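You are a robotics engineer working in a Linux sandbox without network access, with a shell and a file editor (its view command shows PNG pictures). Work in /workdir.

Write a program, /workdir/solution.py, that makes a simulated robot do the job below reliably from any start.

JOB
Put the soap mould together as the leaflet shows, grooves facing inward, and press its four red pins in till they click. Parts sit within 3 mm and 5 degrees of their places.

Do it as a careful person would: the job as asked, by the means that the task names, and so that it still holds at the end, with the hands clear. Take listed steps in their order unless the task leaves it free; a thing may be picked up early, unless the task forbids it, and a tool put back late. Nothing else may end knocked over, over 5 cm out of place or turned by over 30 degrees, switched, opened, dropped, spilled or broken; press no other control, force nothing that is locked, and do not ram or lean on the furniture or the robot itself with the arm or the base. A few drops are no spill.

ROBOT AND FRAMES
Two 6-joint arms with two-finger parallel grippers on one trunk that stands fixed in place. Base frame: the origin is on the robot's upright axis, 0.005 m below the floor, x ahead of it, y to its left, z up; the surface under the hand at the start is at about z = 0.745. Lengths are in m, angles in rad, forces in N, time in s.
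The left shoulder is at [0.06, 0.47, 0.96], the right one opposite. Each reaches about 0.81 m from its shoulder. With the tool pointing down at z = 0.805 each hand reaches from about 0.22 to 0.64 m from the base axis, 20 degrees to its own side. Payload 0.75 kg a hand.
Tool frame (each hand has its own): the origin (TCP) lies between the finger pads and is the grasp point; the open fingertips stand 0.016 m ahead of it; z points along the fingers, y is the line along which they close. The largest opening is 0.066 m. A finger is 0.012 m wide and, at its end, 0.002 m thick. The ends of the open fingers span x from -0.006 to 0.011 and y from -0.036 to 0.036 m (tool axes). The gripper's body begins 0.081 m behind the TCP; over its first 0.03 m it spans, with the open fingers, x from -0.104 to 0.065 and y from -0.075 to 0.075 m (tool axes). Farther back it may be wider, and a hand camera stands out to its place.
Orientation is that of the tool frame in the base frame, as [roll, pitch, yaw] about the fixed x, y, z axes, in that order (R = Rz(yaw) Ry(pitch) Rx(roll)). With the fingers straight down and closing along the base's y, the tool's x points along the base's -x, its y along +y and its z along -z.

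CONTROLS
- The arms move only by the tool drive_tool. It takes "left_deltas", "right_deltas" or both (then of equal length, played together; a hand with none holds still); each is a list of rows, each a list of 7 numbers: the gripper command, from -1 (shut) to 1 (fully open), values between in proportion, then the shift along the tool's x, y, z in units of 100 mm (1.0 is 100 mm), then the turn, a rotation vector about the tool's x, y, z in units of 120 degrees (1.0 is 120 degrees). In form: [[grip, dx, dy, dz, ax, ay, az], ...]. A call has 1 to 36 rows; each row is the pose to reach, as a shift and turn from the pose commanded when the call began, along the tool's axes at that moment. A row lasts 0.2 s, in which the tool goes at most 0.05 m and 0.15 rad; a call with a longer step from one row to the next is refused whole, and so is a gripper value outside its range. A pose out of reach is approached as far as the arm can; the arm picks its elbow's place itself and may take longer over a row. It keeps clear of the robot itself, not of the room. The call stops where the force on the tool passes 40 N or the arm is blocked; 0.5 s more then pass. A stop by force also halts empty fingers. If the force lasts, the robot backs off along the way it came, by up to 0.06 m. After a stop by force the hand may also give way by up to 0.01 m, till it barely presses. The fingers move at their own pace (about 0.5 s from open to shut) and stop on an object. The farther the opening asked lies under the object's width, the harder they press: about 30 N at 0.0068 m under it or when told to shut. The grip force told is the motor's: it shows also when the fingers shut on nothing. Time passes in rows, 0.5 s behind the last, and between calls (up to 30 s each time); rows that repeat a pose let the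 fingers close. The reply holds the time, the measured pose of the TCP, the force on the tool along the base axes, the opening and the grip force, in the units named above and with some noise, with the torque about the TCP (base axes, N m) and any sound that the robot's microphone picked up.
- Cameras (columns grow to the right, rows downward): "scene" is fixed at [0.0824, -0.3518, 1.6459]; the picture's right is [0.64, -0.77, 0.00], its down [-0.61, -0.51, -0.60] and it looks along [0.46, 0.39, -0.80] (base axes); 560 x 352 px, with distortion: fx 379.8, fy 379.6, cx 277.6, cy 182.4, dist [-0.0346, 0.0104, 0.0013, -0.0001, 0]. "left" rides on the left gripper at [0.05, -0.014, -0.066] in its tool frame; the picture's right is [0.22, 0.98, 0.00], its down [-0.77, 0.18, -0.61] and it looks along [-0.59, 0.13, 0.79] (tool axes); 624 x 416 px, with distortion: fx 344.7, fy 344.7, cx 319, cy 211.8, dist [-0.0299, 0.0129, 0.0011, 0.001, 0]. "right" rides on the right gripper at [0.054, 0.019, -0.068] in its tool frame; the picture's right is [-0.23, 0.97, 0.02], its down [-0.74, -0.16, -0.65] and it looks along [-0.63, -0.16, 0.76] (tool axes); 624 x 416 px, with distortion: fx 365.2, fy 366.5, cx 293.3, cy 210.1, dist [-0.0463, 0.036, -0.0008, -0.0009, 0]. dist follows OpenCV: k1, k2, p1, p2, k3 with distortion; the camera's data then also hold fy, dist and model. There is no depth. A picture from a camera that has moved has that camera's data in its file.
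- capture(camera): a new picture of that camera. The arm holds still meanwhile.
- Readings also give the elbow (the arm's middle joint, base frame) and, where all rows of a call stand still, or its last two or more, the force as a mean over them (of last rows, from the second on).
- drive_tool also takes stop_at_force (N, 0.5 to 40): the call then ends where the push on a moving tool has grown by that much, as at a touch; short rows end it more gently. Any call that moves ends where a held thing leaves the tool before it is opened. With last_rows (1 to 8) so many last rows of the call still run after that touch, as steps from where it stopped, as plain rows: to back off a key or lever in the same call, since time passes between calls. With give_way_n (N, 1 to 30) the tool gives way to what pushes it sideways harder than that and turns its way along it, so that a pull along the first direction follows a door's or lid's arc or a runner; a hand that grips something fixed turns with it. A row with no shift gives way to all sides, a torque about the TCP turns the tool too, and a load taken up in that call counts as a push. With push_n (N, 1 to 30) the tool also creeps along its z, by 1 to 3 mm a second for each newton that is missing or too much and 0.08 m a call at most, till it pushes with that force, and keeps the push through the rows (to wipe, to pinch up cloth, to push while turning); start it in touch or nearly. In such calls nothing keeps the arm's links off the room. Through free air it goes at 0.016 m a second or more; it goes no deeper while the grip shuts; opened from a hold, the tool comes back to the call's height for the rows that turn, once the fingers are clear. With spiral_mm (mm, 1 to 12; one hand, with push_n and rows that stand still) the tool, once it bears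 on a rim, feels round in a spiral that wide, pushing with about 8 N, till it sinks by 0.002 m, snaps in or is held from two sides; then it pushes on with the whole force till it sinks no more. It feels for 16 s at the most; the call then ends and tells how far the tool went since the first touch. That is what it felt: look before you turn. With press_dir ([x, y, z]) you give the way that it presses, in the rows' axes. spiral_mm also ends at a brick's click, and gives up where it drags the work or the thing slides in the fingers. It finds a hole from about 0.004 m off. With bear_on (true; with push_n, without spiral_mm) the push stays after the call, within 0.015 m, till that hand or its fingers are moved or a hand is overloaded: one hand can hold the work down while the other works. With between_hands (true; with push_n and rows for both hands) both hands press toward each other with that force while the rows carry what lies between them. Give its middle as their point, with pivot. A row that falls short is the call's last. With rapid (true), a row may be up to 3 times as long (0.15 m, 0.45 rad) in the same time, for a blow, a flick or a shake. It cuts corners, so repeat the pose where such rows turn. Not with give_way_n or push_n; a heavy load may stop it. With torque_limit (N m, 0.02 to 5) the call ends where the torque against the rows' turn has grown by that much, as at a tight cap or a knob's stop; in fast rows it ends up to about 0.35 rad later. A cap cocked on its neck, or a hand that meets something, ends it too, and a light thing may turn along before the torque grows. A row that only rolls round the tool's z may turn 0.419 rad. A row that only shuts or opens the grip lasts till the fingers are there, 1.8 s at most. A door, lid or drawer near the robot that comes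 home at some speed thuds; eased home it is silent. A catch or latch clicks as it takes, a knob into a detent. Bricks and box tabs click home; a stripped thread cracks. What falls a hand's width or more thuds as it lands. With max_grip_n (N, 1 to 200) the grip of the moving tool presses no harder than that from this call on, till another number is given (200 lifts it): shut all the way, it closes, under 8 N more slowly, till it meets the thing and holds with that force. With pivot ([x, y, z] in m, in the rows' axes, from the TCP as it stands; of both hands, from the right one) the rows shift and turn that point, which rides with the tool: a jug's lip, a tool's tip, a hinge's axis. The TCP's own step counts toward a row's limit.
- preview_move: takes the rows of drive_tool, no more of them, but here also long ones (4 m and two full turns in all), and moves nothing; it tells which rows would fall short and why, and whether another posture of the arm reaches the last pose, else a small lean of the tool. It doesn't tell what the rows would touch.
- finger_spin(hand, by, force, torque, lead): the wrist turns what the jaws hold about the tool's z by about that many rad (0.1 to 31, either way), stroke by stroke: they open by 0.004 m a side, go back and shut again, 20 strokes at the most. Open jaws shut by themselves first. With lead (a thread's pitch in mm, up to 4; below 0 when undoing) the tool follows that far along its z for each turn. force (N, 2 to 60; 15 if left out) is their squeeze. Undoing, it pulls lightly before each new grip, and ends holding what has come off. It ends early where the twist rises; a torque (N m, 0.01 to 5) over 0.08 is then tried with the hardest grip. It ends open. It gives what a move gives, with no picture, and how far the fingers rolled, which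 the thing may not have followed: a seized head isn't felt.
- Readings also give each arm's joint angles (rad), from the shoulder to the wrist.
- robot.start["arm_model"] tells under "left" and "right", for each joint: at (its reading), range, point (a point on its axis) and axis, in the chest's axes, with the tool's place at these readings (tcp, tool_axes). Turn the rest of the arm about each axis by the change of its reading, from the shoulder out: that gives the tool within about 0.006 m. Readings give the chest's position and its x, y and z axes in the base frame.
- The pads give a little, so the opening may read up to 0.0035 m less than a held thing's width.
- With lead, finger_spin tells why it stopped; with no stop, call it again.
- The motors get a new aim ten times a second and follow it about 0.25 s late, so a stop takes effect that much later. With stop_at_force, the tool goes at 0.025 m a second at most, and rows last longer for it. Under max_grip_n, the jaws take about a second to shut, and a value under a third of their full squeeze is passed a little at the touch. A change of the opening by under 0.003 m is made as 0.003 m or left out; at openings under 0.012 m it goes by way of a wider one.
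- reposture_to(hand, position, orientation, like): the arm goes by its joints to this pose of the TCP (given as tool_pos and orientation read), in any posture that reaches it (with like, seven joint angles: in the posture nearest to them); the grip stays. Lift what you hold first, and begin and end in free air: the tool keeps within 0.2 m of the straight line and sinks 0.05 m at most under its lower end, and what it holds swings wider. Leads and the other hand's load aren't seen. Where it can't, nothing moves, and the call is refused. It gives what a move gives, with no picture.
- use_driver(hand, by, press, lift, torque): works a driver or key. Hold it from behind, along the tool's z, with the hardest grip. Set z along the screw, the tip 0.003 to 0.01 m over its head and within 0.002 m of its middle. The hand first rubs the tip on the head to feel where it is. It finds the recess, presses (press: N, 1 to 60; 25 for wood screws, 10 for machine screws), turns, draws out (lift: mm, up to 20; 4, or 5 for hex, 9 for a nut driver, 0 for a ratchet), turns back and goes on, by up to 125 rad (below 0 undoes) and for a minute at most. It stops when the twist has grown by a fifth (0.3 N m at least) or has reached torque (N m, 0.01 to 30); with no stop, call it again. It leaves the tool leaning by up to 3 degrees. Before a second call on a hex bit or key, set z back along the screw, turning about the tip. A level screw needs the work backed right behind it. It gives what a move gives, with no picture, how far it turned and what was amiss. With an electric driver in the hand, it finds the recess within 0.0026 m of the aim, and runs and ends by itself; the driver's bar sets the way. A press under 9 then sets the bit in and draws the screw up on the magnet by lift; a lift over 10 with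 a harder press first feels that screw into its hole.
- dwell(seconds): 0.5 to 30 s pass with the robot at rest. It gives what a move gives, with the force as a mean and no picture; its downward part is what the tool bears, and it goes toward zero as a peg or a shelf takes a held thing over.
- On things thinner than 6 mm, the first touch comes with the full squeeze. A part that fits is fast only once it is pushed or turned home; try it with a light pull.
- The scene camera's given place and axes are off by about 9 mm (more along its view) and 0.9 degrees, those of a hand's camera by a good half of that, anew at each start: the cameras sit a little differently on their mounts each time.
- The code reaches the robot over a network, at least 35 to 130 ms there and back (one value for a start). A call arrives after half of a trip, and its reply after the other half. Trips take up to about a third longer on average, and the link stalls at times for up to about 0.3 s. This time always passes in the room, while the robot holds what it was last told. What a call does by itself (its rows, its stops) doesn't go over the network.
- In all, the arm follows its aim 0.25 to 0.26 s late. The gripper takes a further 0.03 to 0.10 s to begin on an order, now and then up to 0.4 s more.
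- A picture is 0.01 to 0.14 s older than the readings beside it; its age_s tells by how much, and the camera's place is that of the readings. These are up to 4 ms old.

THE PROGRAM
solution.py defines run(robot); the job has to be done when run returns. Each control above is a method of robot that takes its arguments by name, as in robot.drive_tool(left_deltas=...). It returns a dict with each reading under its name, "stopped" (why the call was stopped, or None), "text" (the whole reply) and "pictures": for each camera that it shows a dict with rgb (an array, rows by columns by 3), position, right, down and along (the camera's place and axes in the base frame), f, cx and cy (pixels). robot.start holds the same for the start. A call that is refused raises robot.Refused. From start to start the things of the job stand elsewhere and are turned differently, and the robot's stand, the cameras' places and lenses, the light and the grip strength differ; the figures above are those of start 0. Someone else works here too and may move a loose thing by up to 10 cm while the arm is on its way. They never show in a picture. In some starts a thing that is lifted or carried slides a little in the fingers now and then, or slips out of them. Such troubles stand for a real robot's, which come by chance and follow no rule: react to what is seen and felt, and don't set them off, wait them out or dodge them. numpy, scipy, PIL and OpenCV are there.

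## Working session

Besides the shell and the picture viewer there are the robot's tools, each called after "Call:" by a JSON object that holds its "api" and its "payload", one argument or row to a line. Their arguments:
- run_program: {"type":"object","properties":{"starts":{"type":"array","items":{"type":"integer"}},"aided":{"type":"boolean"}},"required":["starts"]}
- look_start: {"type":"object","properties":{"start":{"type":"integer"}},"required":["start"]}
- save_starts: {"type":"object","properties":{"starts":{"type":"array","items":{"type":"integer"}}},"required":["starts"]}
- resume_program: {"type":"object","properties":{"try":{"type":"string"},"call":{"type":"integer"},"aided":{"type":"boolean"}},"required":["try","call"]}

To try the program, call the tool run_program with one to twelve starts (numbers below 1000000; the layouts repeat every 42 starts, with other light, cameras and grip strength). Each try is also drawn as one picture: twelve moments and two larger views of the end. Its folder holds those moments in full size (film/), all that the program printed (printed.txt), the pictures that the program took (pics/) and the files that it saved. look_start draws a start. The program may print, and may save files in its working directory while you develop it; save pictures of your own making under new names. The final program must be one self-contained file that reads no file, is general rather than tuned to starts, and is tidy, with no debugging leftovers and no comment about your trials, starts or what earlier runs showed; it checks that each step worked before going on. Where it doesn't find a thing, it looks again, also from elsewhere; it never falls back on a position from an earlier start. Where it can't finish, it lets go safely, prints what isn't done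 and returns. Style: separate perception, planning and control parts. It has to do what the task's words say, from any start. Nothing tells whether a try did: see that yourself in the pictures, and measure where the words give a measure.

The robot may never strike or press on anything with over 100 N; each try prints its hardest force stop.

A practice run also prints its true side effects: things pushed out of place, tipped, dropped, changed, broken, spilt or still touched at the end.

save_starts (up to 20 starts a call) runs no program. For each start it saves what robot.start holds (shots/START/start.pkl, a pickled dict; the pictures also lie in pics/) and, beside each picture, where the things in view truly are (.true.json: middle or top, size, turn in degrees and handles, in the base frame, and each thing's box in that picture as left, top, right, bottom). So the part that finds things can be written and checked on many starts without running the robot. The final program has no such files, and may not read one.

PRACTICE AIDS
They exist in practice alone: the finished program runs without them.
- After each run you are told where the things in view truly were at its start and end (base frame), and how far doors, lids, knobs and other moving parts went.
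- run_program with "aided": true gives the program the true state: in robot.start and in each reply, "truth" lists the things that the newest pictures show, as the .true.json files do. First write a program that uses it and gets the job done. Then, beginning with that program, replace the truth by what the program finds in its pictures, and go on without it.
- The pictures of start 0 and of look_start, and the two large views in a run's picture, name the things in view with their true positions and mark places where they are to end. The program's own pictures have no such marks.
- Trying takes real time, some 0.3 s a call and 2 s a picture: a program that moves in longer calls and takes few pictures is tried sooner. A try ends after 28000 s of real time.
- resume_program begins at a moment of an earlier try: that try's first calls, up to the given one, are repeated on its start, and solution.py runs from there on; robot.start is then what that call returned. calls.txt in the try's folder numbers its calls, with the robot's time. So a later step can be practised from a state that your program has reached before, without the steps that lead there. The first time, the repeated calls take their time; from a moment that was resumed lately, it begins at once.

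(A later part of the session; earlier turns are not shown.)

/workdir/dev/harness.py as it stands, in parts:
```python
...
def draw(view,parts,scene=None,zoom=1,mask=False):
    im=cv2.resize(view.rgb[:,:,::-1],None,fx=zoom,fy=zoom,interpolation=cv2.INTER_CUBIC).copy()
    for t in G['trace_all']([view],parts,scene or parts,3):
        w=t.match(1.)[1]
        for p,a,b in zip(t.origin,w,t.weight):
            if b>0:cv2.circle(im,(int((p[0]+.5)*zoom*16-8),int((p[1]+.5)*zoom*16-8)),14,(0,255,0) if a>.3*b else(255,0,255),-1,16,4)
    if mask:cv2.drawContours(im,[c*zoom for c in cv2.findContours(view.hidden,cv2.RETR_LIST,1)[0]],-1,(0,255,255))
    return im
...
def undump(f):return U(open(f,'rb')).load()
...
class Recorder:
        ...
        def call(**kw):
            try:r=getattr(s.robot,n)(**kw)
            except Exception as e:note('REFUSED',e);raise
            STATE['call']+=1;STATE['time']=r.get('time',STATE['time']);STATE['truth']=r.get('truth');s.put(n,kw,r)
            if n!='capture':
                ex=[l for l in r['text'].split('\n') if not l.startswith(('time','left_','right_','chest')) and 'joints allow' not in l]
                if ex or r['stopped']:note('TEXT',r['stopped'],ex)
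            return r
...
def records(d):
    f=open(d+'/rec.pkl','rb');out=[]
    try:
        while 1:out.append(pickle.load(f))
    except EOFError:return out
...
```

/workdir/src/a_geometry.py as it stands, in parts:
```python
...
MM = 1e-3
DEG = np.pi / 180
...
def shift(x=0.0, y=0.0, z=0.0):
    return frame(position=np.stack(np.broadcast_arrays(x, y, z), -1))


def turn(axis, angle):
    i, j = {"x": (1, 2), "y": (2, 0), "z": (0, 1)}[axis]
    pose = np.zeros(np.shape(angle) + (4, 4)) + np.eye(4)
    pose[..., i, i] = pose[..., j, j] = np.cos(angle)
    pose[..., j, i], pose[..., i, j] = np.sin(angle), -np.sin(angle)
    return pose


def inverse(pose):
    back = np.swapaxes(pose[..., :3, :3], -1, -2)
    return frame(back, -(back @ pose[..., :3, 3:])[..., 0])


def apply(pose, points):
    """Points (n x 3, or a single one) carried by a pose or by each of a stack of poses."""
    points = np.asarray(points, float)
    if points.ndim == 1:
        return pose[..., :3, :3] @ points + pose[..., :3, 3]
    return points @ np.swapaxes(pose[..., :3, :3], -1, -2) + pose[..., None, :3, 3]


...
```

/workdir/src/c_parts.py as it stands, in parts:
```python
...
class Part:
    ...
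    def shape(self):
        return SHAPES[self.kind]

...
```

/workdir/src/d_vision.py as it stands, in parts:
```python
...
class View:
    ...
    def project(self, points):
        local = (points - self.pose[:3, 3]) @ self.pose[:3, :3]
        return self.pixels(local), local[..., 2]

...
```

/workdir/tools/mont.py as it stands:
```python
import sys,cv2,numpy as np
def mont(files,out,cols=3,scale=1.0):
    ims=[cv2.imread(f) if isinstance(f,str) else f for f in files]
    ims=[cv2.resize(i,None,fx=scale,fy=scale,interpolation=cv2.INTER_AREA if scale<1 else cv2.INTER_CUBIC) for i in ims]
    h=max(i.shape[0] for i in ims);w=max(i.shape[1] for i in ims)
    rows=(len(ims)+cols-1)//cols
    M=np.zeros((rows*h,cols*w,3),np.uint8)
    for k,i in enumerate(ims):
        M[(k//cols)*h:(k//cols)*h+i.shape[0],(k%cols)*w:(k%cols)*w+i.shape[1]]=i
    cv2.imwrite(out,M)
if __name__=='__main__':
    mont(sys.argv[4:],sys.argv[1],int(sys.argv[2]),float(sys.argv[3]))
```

```bash
cd /workdir; grep "   trim" runs/012_start0/notes.txt | cut -c1-170 | head -40
```

```text
  82  135.4    trim [0.0 0.0 0.0 12.6 0.0 -5.5] [0.3 4.0 0.7 11.8 2.7 -3.3] [-3.1 -0.0 1.3 14.8 -3.2 -7.0]
  92  149.9    trim [0.0 3.0 -12.5 8.8 0.0 -9.4] [-0.2 4.4 -10.9 6.2 -2.7 -8.7] [-2.4 5.3 -7.9 9.5 -6.5 -7.9]
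  94  152.0    trim [0.0 0.0 0.0 -12.1 -3.0 16.6] [0.3 2.6 -4.8 -10.2 -1.6 13.8] [-4.5 1.1 -0.9 -3.7 -12.6 9.9]
  95  153.0    trim [0.0 0.0 0.0 0.0 4.7 2.0] [-0.3 -0.3 -1.0 -2.1 -4.4 2.2] [-3.8 -0.0 1.3 1.5 0.9 9.0]
  96  153.8    trim [0.0 0.0 0.0 5.5 10.5 -3.0] [0.9 -0.3 1.0 4.0 8.9 1.0] [-4.7 0.2 0.3 7.2 3.0 2.8]
 114  173.4    trim [0.0 3.1 -11.7 -10.9 0.0 14.5] [0.2 5.8 -13.4 -8.9 0.8 9.2] [-2.2 -7.0 4.5 -5.3 -10.2 1.9]
 117  174.4    trim [0.0 0.0 0.0 0.0 0.0 8.6] [-0.3 3.1 -6.1 -4.9 5.2 8.4] [-2.0 -11.2 12.6 2.8 -14.0 1.3]
 120  175.4    trim [0.0 0.0 -1.5 2.6 0.0 0.0] [0.2 1.0 -6.9 7.1 4.8 3.8] [-2.2 -12.3 15.6 1.6 -19.7 -3.6]
 123  176.3    trim [0.0 0.0 0.0 -7.1 0.0 0.0] [0.1 -1.1 3.1 -4.3 -12.5 0.8] [-2.3 -11.8 12.9 -4.6 -6.9 -4.0]
 126  177.3    trim [0.0 0.0 0.0 -2.3 9.9 0.0] [-0.2 -0.3 3.7 -6.2 10.5 6.4] [-2.1 -11.5 9.1 0.0 -8.7 -9.4]
 129  178.2    trim [0.0 -4.0 0.0 3.9 0.0 -5.1] [-0.1 1.3 -3.7 -0.5 3.5 2.1] [-2.1 -17.9 12.8 8.1 -13.0 -17.2]
 132  179.2    trim [0.0 -3.8 0.0 3.5 0.0 -7.4] [-0.1 -0.9 -9.6 11.5 2.0 -15.9] [-1.9 -20.0 22.4 -0.9 -14.7 -8.3]
 135  180.2    trim [0.0 0.0 4.5 -7.5 0.0 8.6] [0.2 -0.6 1.4 -9.2 3.2 1.4] [-2.2 -18.7 24.7 -1.8 -17.8 -1.4]
 150  193.2    trim [0.0 3.5 0.0 16.1 4.6 -14.7] [0.1 0.7 4.9 23.6 -1.7 -22.6] [-2.1 7.6 7.4 10.8 -1.5 -7.0]
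 165  212.2    trim [0.0 -6.5 0.0 -2.5 0.0 5.6] [-0.2 0.8 -2.1 -0.6 6.6 6.9] [3.1 -36.3 15.0 -2.8 -13.2 3.2]
 168  213.2    trim [0.0 -5.8 0.0 -2.2 -6.3 0.0] [0.1 -6.4 1.2 -2.0 -11.6 -0.2] [2.8 -34.0 14.1 -2.5 -9.0 2.6]
 171  214.2    trim [0.0 0.0 0.0 0.0 4.4 0.0] [-0.5 -1.8 4.2 0.3 0.4 -0.1] [3.3 -30.1 10.5 -0.1 -3.8 2.3]
 188  226.4    trim [0.0 0.0 -11.4 24.6 16.3 -12.1] [-0.3 2.0 -1.5 26.2 10.5 -11.4] [5.1 -6.0 -6.0 23.0 2.3 -10.5]
 189  227.2    trim [0.0 0.0 -13.5 0.0 9.0 -2.9] [0.3 -1.3 -11.1 -0.2 15.1 0.3] [4.2 -6.0 -7.3 20.0 -4.5 -13.4]
 190  228.0    trim [0.0 0.0 0.0 0.0 -9.5 -2.9] [0.2 -0.0 0.7 -0.9 -12.9 -6.5] [4.0 -5.9 -5.1 18.9 -3.8 -9.1]
 192  230.2    trim [0.0 4.8 0.0 9.2 10.3 -6.7] [0.2 3.4 3.5 7.9 3.3 -8.1] [5.8 -0.7 3.4 22.1 3.4 -9.3]
 204  253.3    trim [0.0 0.0 -1.8 -10.9 0.0 12.5] [-0.5 1.2 -2.3 0.9 -1.0 0.9] [-0.7 -1.2 2.7 -3.3 -9.5 4.2]
 221  268.3    trim [0.0 0.0 -3.8 -6.1 0.0 6.1] [0.4 0.4 0.1 -4.1 0.4 9.4] [-3.9 1.5 -4.5 -13.5 -1.2 7.0]
 224  269.3    trim [0.0 0.0 -3.2 -5.7 0.0 0.0] [-0.0 -0.8 -1.8 -8.9 2.7 3.6] [-3.5 2.3 -4.9 -9.6 -3.9 3.0]
 227  270.3    trim [0.0 0.0 0.0 0.0 -4.2 0.0] [-0.2 -0.1 0.2 -1.6 -0.3 1.1] [-3.4 1.8 -2.3 -5.9 -10.1 2.4]
 230  271.3    trim [0.0 0.0 0.0 2.7 -3.9 -2.5] [-0.6 2.1 -2.8 5.9 -5.2 2.3] [-2.8 -0.5 1.1 -4.4 -7.7 -2.7]
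 233  272.2    trim [0.0 0.9 0.0 0.0 0.0 -8.0] [-1.1 1.0 -3.5 6.2 0.7 -18.1] [-1.7 -0.1 5.8 -12.4 -7.1 6.9]
 236  273.2    trim [0.0 0.0 0.0 0.0 3.4 0.0] [0.0 0.0 0.0 0.0 0.0 0.0] [0.0 -2.0 6.5 -12.2 -1.2 5.0]
 239  274.2    trim [0.0 0.0 0.0 0.0 3.4 0.0] [0.0 0.0 0.0 0.0 0.0 0.0] [0.0 -2.0 6.5 -11.6 1.5 4.8]
 242  275.2    trim [0.0 0.0 0.0 0.0 3.5 0.0] [0.1 0.0 0.1 3.8 3.3 -4.2] [-0.1 -2.0 6.3 -15.1 0.2 8.9]
 260  289.9    trim [0.0 0.0 -7.7 9.6 6.2 3.6] [-0.2 8.3 -15.6 10.6 16.1 2.2] [4.4 -8.6 3.3 14.3 -7.8 5.1]
 262  292.1    trim [0.0 5.9 0.0 6.8 6.8 -2.1] [0.3 3.2 5.8 7.5 2.7 -0.4] [4.4 0.7 1.7 17.5 2.2 -0.9]
 276  308.5    trim [0.0 2.5 0.0 2.8 0.0 0.0] [0.3 1.2 3.5 1.7 -3.6 1.5] [-0.8 1.0 4.8 9.2 -3.7 2.5]
 296  323.5    trim [0.0 0.0 0.0 0.0 -21.4 0.0] [0.1 2.8 -6.3 3.6 -20.2 -0.8] [2.6 3.2 -0.2 12.8 -12.8 -4.0]
 297  324.3    trim [-2.6 0.0 0.0 12.8 0.0 -14.1] [-4.3 0.5 0.9 10.5 -5.4 -6.4] [1.4 1.4 -1.1 15.7 -5.1 -13.1]
 299  326.3    trim [4.1 5.6 0.0 -27.0 0.0 36.1] [8.3 7.6 -1.4 -16.1 12.4 27.9] [11.0 8.5 -5.4 0.7 -9.9 10.9]
 300  327.1    trim [0.0 0.0 0.0 -9.3 -4.5 13.3] [-0.2 1.5 0.6 -22.9 -4.5 29.2] [9.1 4.8 -4.7 15.3 -11.4 -6.0]
 314  343.5    trim [0.0 0.0 -9.0 0.0 0.0 -11.1] [-1.1 1.3 -11.5 3.9 1.8 -16.9] [-2.0 -1.0 -6.1 6.8 -6.8 -2.8]
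 334  358.6    trim [0.0 7.9 0.0 -8.4 6.4 7.3] [-0.3 6.6 1.7 -11.1 3.3 8.3] [2.4 7.7 8.4 -6.7 1.0 7.7]
 336  360.6    trim [0.0 0.0 -3.2 0.0 -2.8 1.8] [0.3 -0.2 -0.1 -1.5 -11.1 2.8] [1.7 4.7 -2.7 -1.8 1.3 7.5]
```

```bash
cd /workdir; ls runs/012_start0 | grep -v "^k_" ; cat > dev/t1.py <<'E'
from load import *
for d in ('runs/012_start0','runs/012_start12'):
    print(d)
    last={}
    for c,n,kw,r in records(d):
        if c<290: continue
        T=[t for t in r.get('truth') or [] if t['name']=='locking pin' and t['size'][2]>0.05 and t['centre'][2]<0.86]
        s=str([(t['centre'],t['size']) for t in T])
        if T and s!=last: print(c,s)
        last=s if T else last
        if c>490:break
E
cd dev; export OPENBLAS_NUM_THREADS=1; cd ..; PYTHONPATH=dev python dev/t1.py | cut -c1-260 | awk 'NR<70'
```

```text
calls.txt
ck_0078_survey.pkl
ck_0102_held.pkl
ck_0111_over.pkl
ck_0146_long_wall0.pkl
ck_0154_held.pkl
ck_0162_over.pkl
ck_0184_long_wall1.pkl
ck_0210_held.pkl
ck_0218_over.pkl
ck_0256_short_wall0.pkl
ck_0265_held.pkl
ck_0273_over.pkl
ck_0292_short_wall1.pkl
ck_0303_held.pkl
ck_0311_over.pkl
ck_0330_pin0.pkl
ck_0339_held.pkl
ck_0347_over.pkl
ck_0366_pin1.pkl
ck_0390_held.pkl
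ck_0398_over.pkl
ck_0420_pin2.pkl
ck_0446_held.pkl
ck_0455_over.pkl
ck_0483_pin3.pkl
ck_0494_held.pkl
ck_0503_over.pkl
ck_0541_long_divider0.pkl
ck_0552_held.pkl
ck_0561_over.pkl
ck_0599_long_divider1.pkl
ck_0624_held.pkl
ck_0634_over.pkl
ck_0659_short_divider0.pkl
ck_0685_held.pkl
ck_0693_over.pkl
ck_0709_short_divider1.pkl
film
film.png
notes.txt
pics
printed.txt
rec.pkl
solution.pyTraceback (most recent call last):
  File "/workdir/dev/t1.py", line 1, in <module>
    from load import *
  File "/workdir/dev/load.py", line 2, in <module>
    from mont import mont
  File "/workdir/tools/mont.py", line 1, in <module>
    import sys,cv2,numpy as np
ModuleNotFoundError: No module named 'cv2'
```

```bash
cd /workdir; echo $PYTHONPATH; export OPENBLAS_NUM_THREADS=1; python dev/t1.py | cut -c1-260 | awk 'NR<70'
```

```text
runs/012_start0
290 [([0.361, 0.232, 0.752], [0.019, 0.019, 0.07]), ([0.392, -0.185, 0.752], [0.019, 0.019, 0.07]), ([0.387, -0.024, 0.752], [0.019, 0.019, 0.07]), ([0.393, -0.276, 0.752], [0.019, 0.019, 0.07])]
302 [([0.363, 0.232, 0.825], [0.019, 0.019, 0.07]), ([0.392, -0.185, 0.752], [0.019, 0.019, 0.07]), ([0.387, -0.024, 0.752], [0.019, 0.019, 0.07]), ([0.393, -0.276, 0.752], [0.019, 0.019, 0.07])]
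304 [([0.392, -0.185, 0.752], [0.019, 0.019, 0.07]), ([0.387, -0.024, 0.752], [0.019, 0.019, 0.07]), ([0.393, -0.276, 0.752], [0.019, 0.019, 0.07])]
308 [([0.625, 0.117, 0.85], [0.019, 0.019, 0.07]), ([0.392, -0.185, 0.752], [0.019, 0.019, 0.07]), ([0.387, -0.024, 0.752], [0.019, 0.019, 0.07]), ([0.393, -0.276, 0.752], [0.019, 0.019, 0.07])]
309 [([0.625, 0.118, 0.85], [0.019, 0.019, 0.07]), ([0.392, -0.185, 0.752], [0.019, 0.019, 0.07]), ([0.387, -0.024, 0.752], [0.019, 0.019, 0.07]), ([0.393, -0.276, 0.752], [0.019, 0.019, 0.07])]
311 [([0.621, 0.119, 0.839], [0.019, 0.019, 0.07]), ([0.392, -0.185, 0.752], [0.019, 0.019, 0.07]), ([0.387, -0.024, 0.752], [0.019, 0.019, 0.07]), ([0.393, -0.276, 0.752], [0.019, 0.019, 0.07])]
314 [([0.623, 0.118, 0.843], [0.019, 0.019, 0.07]), ([0.392, -0.185, 0.752], [0.019, 0.019, 0.07]), ([0.387, -0.024, 0.752], [0.019, 0.019, 0.07]), ([0.393, -0.276, 0.752], [0.019, 0.019, 0.07])]
317 [([0.624, 0.118, 0.838], [0.019, 0.019, 0.07]), ([0.392, -0.185, 0.752], [0.019, 0.019, 0.07]), ([0.387, -0.024, 0.752], [0.019, 0.019, 0.07]), ([0.393, -0.276, 0.752], [0.019, 0.019, 0.07])]
320 [([0.623, 0.118, 0.827], [0.019, 0.019, 0.07]), ([0.392, -0.185, 0.752], [0.019, 0.019, 0.07]), ([0.387, -0.024, 0.752], [0.019, 0.019, 0.07]), ([0.393, -0.276, 0.752], [0.019, 0.019, 0.07])]
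323 [([0.626, 0.116, 0.812], [0.019, 0.019, 0.07]), ([0.392, -0.185, 0.752], [0.019, 0.019, 0.07]), ([0.387, -0.024, 0.752], [0.019, 0.019, 0.07]), ([0.393, -0.276, 0.752], [0.019, 0.019, 0.07])]
326 [([0.623, 0.119, 0.811], [0.019, 0.019, 0.07]), ([0.392, -0.185, 0.752], [0.019, 0.019, 0.07]), ([0.387, -0.024, 0.752], [0.019, 0.019, 0.07]), ([0.393, -0.276, 0.752], [0.019, 0.019, 0.07])]
338 [([0.623, 0.119, 0.811], [0.019, 0.019, 0.07]), ([0.392, -0.185, 0.752], [0.019, 0.019, 0.07]), ([0.387, -0.024, 0.752], [0.019, 0.019, 0.07]), ([0.392, -0.275, 0.824], [0.019, 0.019, 0.07])]
340 [([0.623, 0.119, 0.811], [0.019, 0.019, 0.07]), ([0.392, -0.185, 0.752], [0.019, 0.019, 0.07]), ([0.387, -0.024, 0.752], [0.019, 0.019, 0.07])]
344 [([0.623, 0.119, 0.811], [0.019, 0.019, 0.07]), ([0.392, -0.185, 0.752], [0.019, 0.019, 0.07]), ([0.387, -0.024, 0.752], [0.019, 0.019, 0.07]), ([0.61, -0.11, 0.846], [0.019, 0.019, 0.07])]
347 [([0.623, 0.119, 0.811], [0.019, 0.019, 0.07]), ([0.392, -0.185, 0.752], [0.019, 0.019, 0.07]), ([0.387, -0.024, 0.752], [0.019, 0.019, 0.07]), ([0.613, -0.109, 0.845], [0.019, 0.019, 0.07])]
350 [([0.623, 0.119, 0.811], [0.019, 0.019, 0.07]), ([0.392, -0.185, 0.752], [0.019, 0.019, 0.07]), ([0.387, -0.024, 0.752], [0.019, 0.019, 0.07]), ([0.612, -0.11, 0.842], [0.019, 0.019, 0.07])]
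351 [([0.623, 0.119, 0.811], [0.019, 0.019, 0.07]), ([0.392, -0.185, 0.752], [0.019, 0.019, 0.07]), ([0.387, -0.024, 0.752], [0.019, 0.019, 0.07]), ([0.612, -0.11, 0.841], [0.019, 0.019, 0.07])]
353 [([0.623, 0.119, 0.811], [0.019, 0.019, 0.07]), ([0.392, -0.185, 0.752], [0.019, 0.019, 0.07]), ([0.387, -0.024, 0.752], [0.019, 0.019, 0.07]), ([0.612, -0.11, 0.836], [0.019, 0.019, 0.07])]
356 [([0.623, 0.119, 0.811], [0.019, 0.019, 0.07]), ([0.392, -0.185, 0.752], [0.019, 0.019, 0.07]), ([0.387, -0.024, 0.752], [0.019, 0.019, 0.07]), ([0.612, -0.11, 0.829], [0.019, 0.019, 0.07])]
359 [([0.623, 0.119, 0.811], [0.019, 0.019, 0.07]), ([0.392, -0.185, 0.752], [0.019, 0.019, 0.07]), ([0.387, -0.024, 0.752], [0.019, 0.019, 0.07]), ([0.614, -0.107, 0.81], [0.019, 0.019, 0.07])]
361 [([0.624, 0.119, 0.811], [0.019, 0.019, 0.07]), ([0.392, -0.185, 0.752], [0.019, 0.019, 0.07]), ([0.387, -0.024, 0.752], [0.019, 0.019, 0.07]), ([0.614, -0.107, 0.81], [0.019, 0.019, 0.07])]
362 [([0.624, 0.119, 0.811], [0.019, 0.019, 0.07]), ([0.392, -0.185, 0.752], [0.019, 0.019, 0.07]), ([0.387, -0.024, 0.752], [0.019, 0.019, 0.07]), ([0.613, -0.109, 0.81], [0.019, 0.019, 0.07])]
376 [([0.624, 0.119, 0.811], [0.019, 0.019, 0.07]), ([0.393, -0.186, 0.753], [0.019, 0.019, 0.07]), ([0.387, -0.024, 0.752], [0.019, 0.019, 0.07]), ([0.613, -0.109, 0.81], [0.019, 0.019, 0.07])]
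377 [([0.624, 0.119, 0.811], [0.019, 0.019, 0.07]), ([0.389, -0.189, 0.825], [0.019, 0.019, 0.07]), ([0.387, -0.024, 0.752], [0.019, 0.019, 0.07]), ([0.613, -0.109, 0.81], [0.019, 0.019, 0.07])]
379 [([0.624, 0.119, 0.811], [0.019, 0.019, 0.07]), ([0.387, -0.024, 0.752], [0.019, 0.019, 0.07]), ([0.613, -0.109, 0.81], [0.019, 0.019, 0.07])]
395 [([0.624, 0.119, 0.811], [0.019, 0.019, 0.07]), ([0.46, 0.126, 0.85], [0.019, 0.019, 0.07]), ([0.387, -0.024, 0.752], [0.019, 0.019, 0.07]), ([0.613, -0.109, 0.81], [0.019, 0.019, 0.07])]
398 [([0.624, 0.119, 0.811], [0.019, 0.019, 0.07]), ([0.462, 0.126, 0.844], [0.019, 0.019, 0.07]), ([0.387, -0.024, 0.752], [0.019, 0.019, 0.07]), ([0.613, -0.109, 0.81], [0.019, 0.019, 0.07])]
401 [([0.624, 0.119, 0.811], [0.019, 0.019, 0.07]), ([0.459, 0.129, 0.841], [0.019, 0.019, 0.07]), ([0.387, -0.024, 0.752], [0.019, 0.019, 0.07]), ([0.613, -0.109, 0.81], [0.019, 0.019, 0.07])]
404 [([0.624, 0.119, 0.811], [0.019, 0.019, 0.07]), ([0.459, 0.127, 0.843], [0.019, 0.019, 0.07]), ([0.387, -0.024, 0.752], [0.019, 0.019, 0.07]), ([0.613, -0.109, 0.81], [0.019, 0.019, 0.07])]
407 [([0.624, 0.119, 0.811], [0.019, 0.019, 0.07]), ([0.461, 0.125, 0.839], [0.019, 0.019, 0.07]), ([0.387, -0.024, 0.752], [0.019, 0.019, 0.07]), ([0.613, -0.109, 0.81], [0.019, 0.019, 0.07])]
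410 [([0.624, 0.119, 0.811], [0.019, 0.019, 0.07]), ([0.46, 0.125, 0.829], [0.019, 0.019, 0.07]), ([0.387, -0.024, 0.752], [0.019, 0.019, 0.07]), ([0.613, -0.109, 0.81], [0.019, 0.019, 0.07])]
412 [([0.624, 0.119, 0.811], [0.019, 0.019, 0.07]), ([0.46, 0.125, 0.828], [0.019, 0.019, 0.07]), ([0.387, -0.024, 0.752], [0.019, 0.019, 0.07]), ([0.613, -0.109, 0.81], [0.019, 0.019, 0.07])]
413 [([0.624, 0.119, 0.811], [0.019, 0.019, 0.07]), ([0.46, 0.124, 0.811], [0.019, 0.019, 0.07]), ([0.387, -0.024, 0.752], [0.019, 0.019, 0.07]), ([0.613, -0.109, 0.81], [0.019, 0.019, 0.07])]
416 [([0.624, 0.119, 0.811], [0.019, 0.019, 0.07]), ([0.46, 0.126, 0.811], [0.019, 0.019, 0.07]), ([0.387, -0.024, 0.752], [0.019, 0.019, 0.07]), ([0.613, -0.109, 0.81], [0.019, 0.019, 0.07])]
429 [([0.624, 0.119, 0.811], [0.019, 0.019, 0.07]), ([0.46, 0.126, 0.811], [0.019, 0.019, 0.07]), ([0.39, -0.025, 0.753], [0.019, 0.019, 0.07]), ([0.613, -0.109, 0.81], [0.019, 0.019, 0.07])]
430 [([0.624, 0.119, 0.811], [0.019, 0.019, 0.07]), ([0.46, 0.126, 0.811], [0.019, 0.019, 0.07]), ([0.386, -0.021, 0.799], [0.019, 0.019, 0.07]), ([0.613, -0.109, 0.81], [0.019, 0.019, 0.07])]
432 [([0.624, 0.119, 0.811], [0.019, 0.019, 0.07]), ([0.46, 0.126, 0.811], [0.019, 0.019, 0.07]), ([0.613, -0.109, 0.81], [0.019, 0.019, 0.07])]
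452 [([0.624, 0.119, 0.811], [0.019, 0.019, 0.07]), ([0.46, 0.126, 0.811], [0.019, 0.019, 0.07]), ([0.451, -0.108, 0.84], [0.019, 0.019, 0.07]), ([0.613, -0.109, 0.81], [0.019, 0.019, 0.07])]
455 [([0.624, 0.119, 0.811], [0.019, 0.019, 0.07]), ([0.459, 0.126, 0.811], [0.019, 0.019, 0.07]), ([0.447, -0.105, 0.84], [0.019, 0.019, 0.07]), ([0.613, -0.109, 0.81], [0.019, 0.019, 0.07])]
461 [([0.624, 0.119, 0.811], [0.019, 0.019, 0.07]), ([0.459, 0.126, 0.811], [0.019, 0.019, 0.07]), ([0.448, -0.104, 0.844], [0.019, 0.019, 0.07]), ([0.613, -0.109, 0.81], [0.019, 0.019, 0.07])]
464 [([0.624, 0.119, 0.811], [0.019, 0.019, 0.07]), ([0.459, 0.126, 0.811], [0.019, 0.019, 0.07]), ([0.45, -0.103, 0.844], [0.019, 0.019, 0.07]), ([0.613, -0.109, 0.81], [0.019, 0.019, 0.07])]
465 [([0.624, 0.119, 0.811], [0.019, 0.019, 0.07]), ([0.459, 0.126, 0.811], [0.019, 0.019, 0.07]), ([0.45, -0.104, 0.844], [0.019, 0.019, 0.07]), ([0.613, -0.109, 0.81], [0.019, 0.019, 0.07])]
467 [([0.624, 0.119, 0.811], [0.019, 0.019, 0.07]), ([0.459, 0.126, 0.811], [0.019, 0.019, 0.07]), ([0.449, -0.103, 0.843], [0.019, 0.019, 0.07]), ([0.613, -0.109, 0.81], [0.019, 0.019, 0.07])]
468 [([0.624, 0.119, 0.811], [0.019, 0.019, 0.07]), ([0.459, 0.126, 0.811], [0.019, 0.019, 0.07]), ([0.448, -0.103, 0.843], [0.019, 0.019, 0.07]), ([0.613, -0.109, 0.81], [0.019, 0.019, 0.07])]
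470 [([0.624, 0.119, 0.811], [0.019, 0.019, 0.07]), ([0.459, 0.126, 0.811], [0.019, 0.019, 0.07]), ([0.446, -0.101, 0.839], [0.019, 0.019, 0.07]), ([0.613, -0.109, 0.81], [0.019, 0.019, 0.07])]
472 [([0.624, 0.119, 0.811], [0.019, 0.019, 0.07]), ([0.459, 0.126, 0.811], [0.019, 0.019, 0.07]), ([0.446, -0.101, 0.838], [0.019, 0.019, 0.07]), ([0.613, -0.109, 0.81], [0.019, 0.019, 0.07])]
473 [([0.624, 0.119, 0.811], [0.019, 0.019, 0.07]), ([0.459, 0.126, 0.811], [0.019, 0.019, 0.07]), ([0.447, -0.102, 0.823], [0.019, 0.019, 0.07]), ([0.613, -0.109, 0.81], [0.019, 0.019, 0.07])]
476 [([0.624, 0.119, 0.811], [0.019, 0.019, 0.07]), ([0.459, 0.126, 0.811], [0.019, 0.019, 0.07]), ([0.449, -0.101, 0.794], [0.019, 0.019, 0.07]), ([0.613, -0.11, 0.81], [0.019, 0.019, 0.07])]
479 [([0.624, 0.119, 0.811], [0.019, 0.019, 0.07]), ([0.459, 0.126, 0.811], [0.019, 0.019, 0.07]), ([0.448, -0.101, 0.794], [0.019, 0.019, 0.07]), ([0.613, -0.11, 0.81], [0.019, 0.019, 0.07])]
runs/012_start12
290 [([0.209, -0.046, 0.747], [0.019, 0.019, 0.068]), ([0.454, 0.159, 0.747], [0.019, 0.019, 0.068]), ([0.252, -0.126, 0.746], [0.019, 0.019, 0.068]), ([0.237, -0.192, 0.747], [0.019, 0.019, 0.068])]
295 [([0.209, -0.046, 0.747], [0.019, 0.019, 0.068]), ([0.454, 0.159, 0.747], [0.019, 0.019, 0.068]), ([0.252, -0.127, 0.747], [0.019, 0.019, 0.068]), ([0.237, -0.192, 0.747], [0.019, 0.019, 0.068])]
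296 [([0.209, -0.046, 0.747], [0.019, 0.019, 0.068]), ([0.454, 0.159, 0.747], [0.019, 0.019, 0.068]), ([0.251, -0.127, 0.819], [0.019, 0.019, 0.068]), ([0.237, -0.192, 0.747], [0.019, 0.019, 0.068])]
298 [([0.209, -0.046, 0.747], [0.019, 0.019, 0.068]), ([0.454, 0.159, 0.747], [0.019, 0.019, 0.068]), ([0.237, -0.192, 0.747], [0.019, 0.019, 0.068])]
314 [([0.209, -0.046, 0.747], [0.019, 0.019, 0.068]), ([0.454, 0.159, 0.747], [0.019, 0.019, 0.068]), ([0.532, 0.065, 0.849], [0.019, 0.019, 0.068]), ([0.237, -0.192, 0.747], [0.019, 0.019, 0.068])]
315 [([0.209, -0.046, 0.747], [0.019, 0.019, 0.068]), ([0.454, 0.159, 0.747], [0.019, 0.019, 0.068]), ([0.532, 0.065, 0.848], [0.019, 0.019, 0.068]), ([0.237, -0.192, 0.747], [0.019, 0.019, 0.068])]
317 [([0.209, -0.046, 0.747], [0.019, 0.019, 0.068]), ([0.454, 0.159, 0.747], [0.019, 0.019, 0.068]), ([0.528, 0.067, 0.833], [0.019, 0.019, 0.068]), ([0.237, -0.192, 0.747], [0.019, 0.019, 0.068])]
323 [([0.209, -0.046, 0.747], [0.019, 0.019, 0.068]), ([0.454, 0.159, 0.747], [0.019, 0.019, 0.068]), ([0.528, 0.066, 0.832], [0.019, 0.019, 0.068]), ([0.237, -0.192, 0.747], [0.019, 0.019, 0.068])]
326 [([0.209, -0.046, 0.747], [0.019, 0.019, 0.068]), ([0.454, 0.159, 0.747], [0.019, 0.019, 0.068]), ([0.528, 0.067, 0.82], [0.019, 0.019, 0.068]), ([0.237, -0.192, 0.747], [0.019, 0.019, 0.068])]
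329 [([0.209, -0.046, 0.747], [0.019, 0.019, 0.068]), ([0.454, 0.159, 0.747], [0.019, 0.019, 0.068]), ([0.527, 0.067, 0.812], [0.019, 0.019, 0.068]), ([0.237, -0.192, 0.747], [0.019, 0.019, 0.068])]
332 [([0.209, -0.046, 0.747], [0.019, 0.019, 0.068]), ([0.454, 0.159, 0.747], [0.019, 0.019, 0.068]), ([0.532, 0.066, 0.803], [0.019, 0.019, 0.068]), ([0.237, -0.192, 0.747], [0.019, 0.019, 0.068])]
335 [([0.209, -0.046, 0.747], [0.019, 0.019, 0.068]), ([0.454, 0.159, 0.747], [0.019, 0.019, 0.068]), ([0.53, 0.067, 0.803], [0.019, 0.019, 0.068]), ([0.237, -0.192, 0.747], [0.019, 0.019, 0.068])]
345 [([0.209, -0.046, 0.747], [0.019, 0.019, 0.068]), ([0.454, 0.158, 0.747], [0.019, 0.019, 0.068]), ([0.53, 0.067, 0.803], [0.019, 0.019, 0.068]), ([0.237, -0.192, 0.747], [0.019, 0.019, 0.068])]
346 [([0.209, -0.046, 0.747], [0.019, 0.019, 0.068]), ([0.453, 0.161, 0.815], [0.019, 0.019, 0.068]), ([0.53, 0.067, 0.803], [0.019, 0.019, 0.068]), ([0.237, -0.192, 0.747], [0.019, 0.019, 0.068])]
348 [([0.209, -0.046, 0.747], [0.019, 0.019, 0.068]), ([0.53, 0.067, 0.803], [0.019, 0.019, 0.068]), ([0.237, -0.192, 0.747], [0.019, 0.019, 0.068])]
367 [([0.209, -0.046, 0.747], [0.019, 0.019, 0.068]), ([0.48, -0.145, 0.844], [0.019, 0.019, 0.068]), ([0.53, 0.067, 0.803], [0.019, 0.019, 0.068]), ([0.237, -0.192, 0.747], [0.019, 0.019, 0.068])]
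369 [([0.209, -0.046, 0.747], [0.019, 0.019, 0.068]), ([0.48, -0.145, 0.843], [0.019, 0.019, 0.068]), ([0.53, 0.067, 0.803], [0.019, 0.019, 0.068]), ([0.237, -0.192, 0.747], [0.019, 0.019, 0.068])]
370 [([0.209, -0.046, 0.747], [0.019, 0.019, 0.068]), ([0.478, -0.148, 0.835], [0.019, 0.019, 0.068]), ([0.53, 0.067, 0.803], [0.019, 0.019, 0.068]), ([0.237, -0.192, 0.747], [0.019, 0.019, 0.068])]
```

```bash
cd /workdir; export OPENBLAS_NUM_THREADS=1; ls runs/012_start0/pics | awk -F_ '$1>=409 && $1<=420 || $1>=476&&$1<=483' | tr '\n' ' '; python tools/mont.py tmp/a.png 2 1.3 runs/012_start0/pics/{413,414,481,482}_*.png
```

```text
414_right.json 414_right.png 417_left.json 417_left.png 418_right.json 418_right.png [ WARN:0@0.006] global loadsave.cpp:275 findDecoder imread_('runs/012_start0/pics/413_*.png'): can't open/read file: check file path/integrity
[ WARN:0@0.014] global loadsave.cpp:275 findDecoder imread_('runs/012_start0/pics/481_*.png'): can't open/read file: check file path/integrity
[ WARN:0@0.014] global loadsave.cpp:275 findDecoder imread_('runs/012_start0/pics/482_*.png'): can't open/read file: check file path/integrity
Traceback (most recent call last):
  File "/workdir/tools/mont.py", line 12, in <module>
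    mont(sys.argv[4:],sys.argv[1],int(sys.argv[2]),float(sys.argv[3]))
    ~~~~^^^^^^^^^^^^^^^^^^^^^^^^^^^^^^^^^^^^^^^^^^^^^^^^^^^^^^^^^^^^^^
  File "/workdir/tools/mont.py", line 4, in mont
    ims=[cv2.resize(i,None,fx=scale,fy=scale,interpolation=cv2.INTER_AREA if scale<1 else cv2.INTER_CUBIC) for i in ims]
         ~~~~~~~~~~^^^^^^^^^^^^^^^^^^^^^^^^^^^^^^^^^^^^^^^^^^^^^^^^^^^^^^^^^^^^^^^^^^^^^^^^^^^^^^^^^^^^^^^
cv2.error: OpenCV(4.12.0) /io/opencv/modules/imgproc/src/resize.cpp:4208: error: (-215:Assertion failed) !ssize.empty() in function 'resize'
```

View /workdir/tmp/a.png

```text
The path /workdir/tmp/a.png does not exist. Please provide a valid path.
```

```bash
cd /workdir; export OPENBLAS_NUM_THREADS=1; cat > dev/show.py <<'E'
"""show.py run call... [raw] : draws kept views"""
from load import *
d=sys.argv[1];ims=[]
zoom=int(os.environ.get('Z',1))
for c in sys.argv[2:]:
    if not c.isdigit():continue
    f=glob.glob(f'{d}/k_{int(c):04d}_*')[0];views,part,parts=undump(f)[:3]
    for v in views:
        im=draw(v,[] if 'raw' in sys.argv else parts if 'all' in sys.argv else [part],parts,zoom)
        if zoom>1:
            u,w=(v.project(part.middle)[0]*zoom).astype(int);u=np.clip(u-312,0,im.shape[1]-624);w=np.clip(w-208,0,im.shape[0]-416);im=im[w:w+416,u:u+624]
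        ims.append(im)
mont(ims,'/workdir/tmp/a.png',2,1.0)
E
python dev/show.py runs/012_start0 415 483 raw
```

```text
(no output)
```

View /workdir/tmp/a.png

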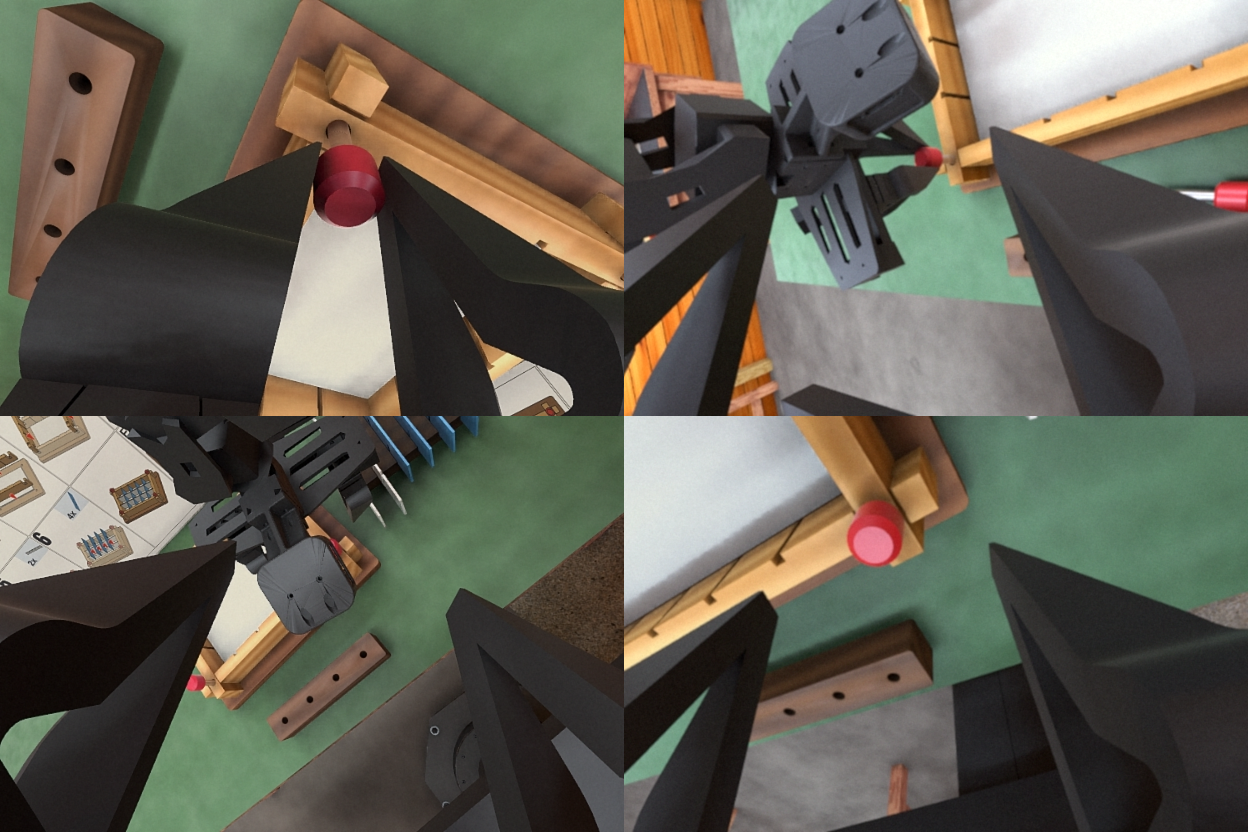

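```bash
cd /workdir; export OPENBLAS_NUM_THREADS=1; cat > dev/tr.py <<'E'
"""tr.py run from to name : true places in the base's frame, changes only"""
from load import *
d,a,b,name=sys.argv[1],int(sys.argv[2]),int(sys.argv[3]),sys.argv[4]
seen=set();B=None
for c,n,kw,r in records(d):
    T=r.get('truth') or []
    for t in T:
        if t['name']=='mould base':B=shift(*t['centre'][:2],t['foot_top_z'][0])@turn('z',((t['yaw']%180)-180)*DEG);bt=t
    for t in T:
        k=(t['name'],tuple(t['centre']),t['yaw'],tuple(t['foot_top_z']))
        if k in seen:continue
        seen.add(k)
        if a<=c<=b and (name in t['name'] or t['name']=='mould base') and B is not None:
            p=apply(inverse(B),t['centre'])/MM
            if (abs(p[0])<150 and abs(p[1])<120 and p[2]<110) or 'any' in sys.argv:print(c,t['name'],p.round(1),'yaw',t['yaw'],'z',((np.array(t['foot_top_z'])-B[2,3])/MM).round(),{k:v for k,v in t.items() if k not in('name','centre','yaw','foot_top_z','size','box','boxes')} if 'more' in sys.argv else '')
E
python dev/tr.py runs/012_start0 525 600 'long div' ; python dev/tr.py runs/012_start0 640 712 'div'; python dev/tr.py runs/012_start0 654 660 'div' more
```

```text
527 long divider [-2.3 24.9 81. ] yaw -93.0 z [ 60. 103.] 
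528 long divider [-3.3 24.9 83. ] yaw -93.0 z [ 61. 105.] 
530 long divider [-3.3 24.9 83. ] yaw -93.0 z [ 61. 106.] 
531 long divider [-5.3 24.8 79. ] yaw -92.0 z [ 57. 102.] 
534 long divider [-7.3 24.7 60. ] yaw -93.0 z [22. 98.] 
536 long divider [-7.4 25.7 60. ] yaw -93.0 z [22. 98.] 
558 long divider [ -0.5 -29.1  86. ] yaw -92.0 z [ 66. 106.] 
560 long divider [ -0.5 -29.1  86. ] yaw -92.0 z [ 66. 107.] 
561 long divider [  1.5 -29.   79. ] yaw -92.0 z [60. 98.] 
562 long divider [  1.5 -28.   79. ] yaw -92.0 z [60. 98.] 
564 long divider [  0.4 -26.   79. ] yaw -93.0 z [59. 98.] 
567 long divider [ -0.7 -25.1  80. ] yaw -93.0 z [ 60. 100.] 
568 long divider [ -1.7 -25.1  80. ] yaw -93.0 z [ 60. 101.] 
570 long divider [ -1.7 -25.1  80. ] yaw -93.0 z [ 60. 100.] 
573 long divider [  0.4 -26.   79. ] yaw -93.0 z [60. 99.] 
576 long divider [  0.4 -27.   80. ] yaw -93.0 z [61. 99.] 
579 long divider [  0.4 -27.   80. ] yaw -93.0 z [ 61. 100.] 
582 long divider [ -1.7 -24.1  80. ] yaw -93.0 z [ 60. 101.] 
583 long divider [ -0.7 -24.1  80. ] yaw -93.0 z [ 60. 100.] 
586 long divider [  0.3 -24.   78. ] yaw -93.0 z [58. 97.] 
587 long divider [  0.3 -25.   76. ] yaw -93.0 z [57. 95.] 
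588 long divider [  0.4 -26.   75. ] yaw -93.0 z [56. 94.] 
589 long divider [  0.4 -26.   66. ] yaw -93.0 z [47. 85.] 
592 long divider [ -1.7 -25.1  42. ] yaw -93.0 z [22. 61.] 
595 long divider [ -1.7 -25.1  41. ] yaw -93.0 z [22. 60.] 
640 short divider [-67.9  -4.6  93. ] yaw -2.0 z [ 43. 143.] 
641 short divider [-67.9  -4.6  94. ] yaw -2.0 z [ 44. 144.] 
643 long divider [-6.3 24.7 60. ] yaw -93.0 z [22. 97.] 
643 short divider [-65.9  -3.5 100. ] yaw -2.0 z [ 49. 150.] 
645 short divider [-65.9  -3.5 100. ] yaw -2.0 z [ 49. 151.] 
646 short divider [-66.9  -4.5  90. ] yaw -2.0 z [ 40. 140.] 
649 long divider [-4.5 27.8 60. ] yaw -92.0 z [22. 97.] 
649 short divider [-66.   -2.5  88. ] yaw -2.0 z [ 36. 140.] 
652 long divider [ -0.7 -25.1  41. ] yaw -93.0 z [22. 60.] 
652 long divider [-4.5 28.8 60. ] yaw -91.0 z [22. 97.] 
652 short divider [-64.9  -3.4  83. ] yaw -2.0 z [ 22. 144.] 
653 long divider [-4.6 29.8 60. ] yaw -91.0 z [22. 97.] 
655 long divider [ -0.7 -24.1  41. ] yaw -93.0 z [22. 60.] 
655 long divider [-4.6 29.8 60. ] yaw -90.0 z [22. 97.] 
655 short divider [-65.9  -3.5  83. ] yaw -2.0 z [ 22. 144.] 
690 long divider [-4.7 31.8 60. ] yaw -90.0 z [22. 97.] 
690 short divider [-65.1   0.6  82. ] yaw -3.0 z [ 22. 143.] 
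690 short divider [-20.2   2.9  99. ] yaw -3.0 z [ 78. 120.] 
693 long divider [-4.6 30.8 60. ] yaw -90.0 z [22. 97.] 
693 short divider [-20.  -0.  92.] yaw -3.0 z [ 55. 130.] 
694 short divider [-20.  -0.  92.] yaw -3.0 z [ 54. 130.] 
696 short divider [-65.1   0.6  82. ] yaw -3.0 z [ 22. 142.] 
696 short divider [-20.  -0.  90.] yaw -3.0 z [ 48. 132.] 
697 short divider [-65.2   1.6  82. ] yaw -3.0 z [ 22. 142.] 
699 long divider [-4.7 32.8 60. ] yaw -90.0 z [22. 97.] 
699 short divider [-65.2   2.6  83. ] yaw -3.0 z [ 23. 142.] 
699 short divider [-20.1   1.   90. ] yaw -3.0 z [ 44. 135.] 
702 long divider [  1.3 -24.   41. ] yaw -93.0 z [22. 60.] 
702 short divider [-64.2   2.6  83. ] yaw 0.0 z [ 23. 142.] 
702 short divider [-15.8  -4.8  94. ] yaw -3.0 z [ 38. 151.] 
705 short divider [-64.2   1.6  83. ] yaw -1.0 z [ 23. 143.] 
705 short divider [-9.9 -2.5 88. ] yaw -5.0 z [ 44. 132.] 
706 short divider [20.1 -1.9 67. ] yaw -39.0 z [48. 86.] 
655 long divider [ -0.7 -24.1  41. ] yaw -93.0 z [22. 60.] {'tilt': 0}
655 long divider [-4.6 29.8 60. ] yaw -90.0 z [22. 97.] {'tilt': 12}
655 short divider [-65.9  -3.5  83. ] yaw -2.0 z [ 22. 144.] {'tilt': 36}
```

```bash
cd /workdir; export OPENBLAS_NUM_THREADS=1; python dev/show.py runs/012_start0 536 648 654 raw
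```

```text
(no output)
```

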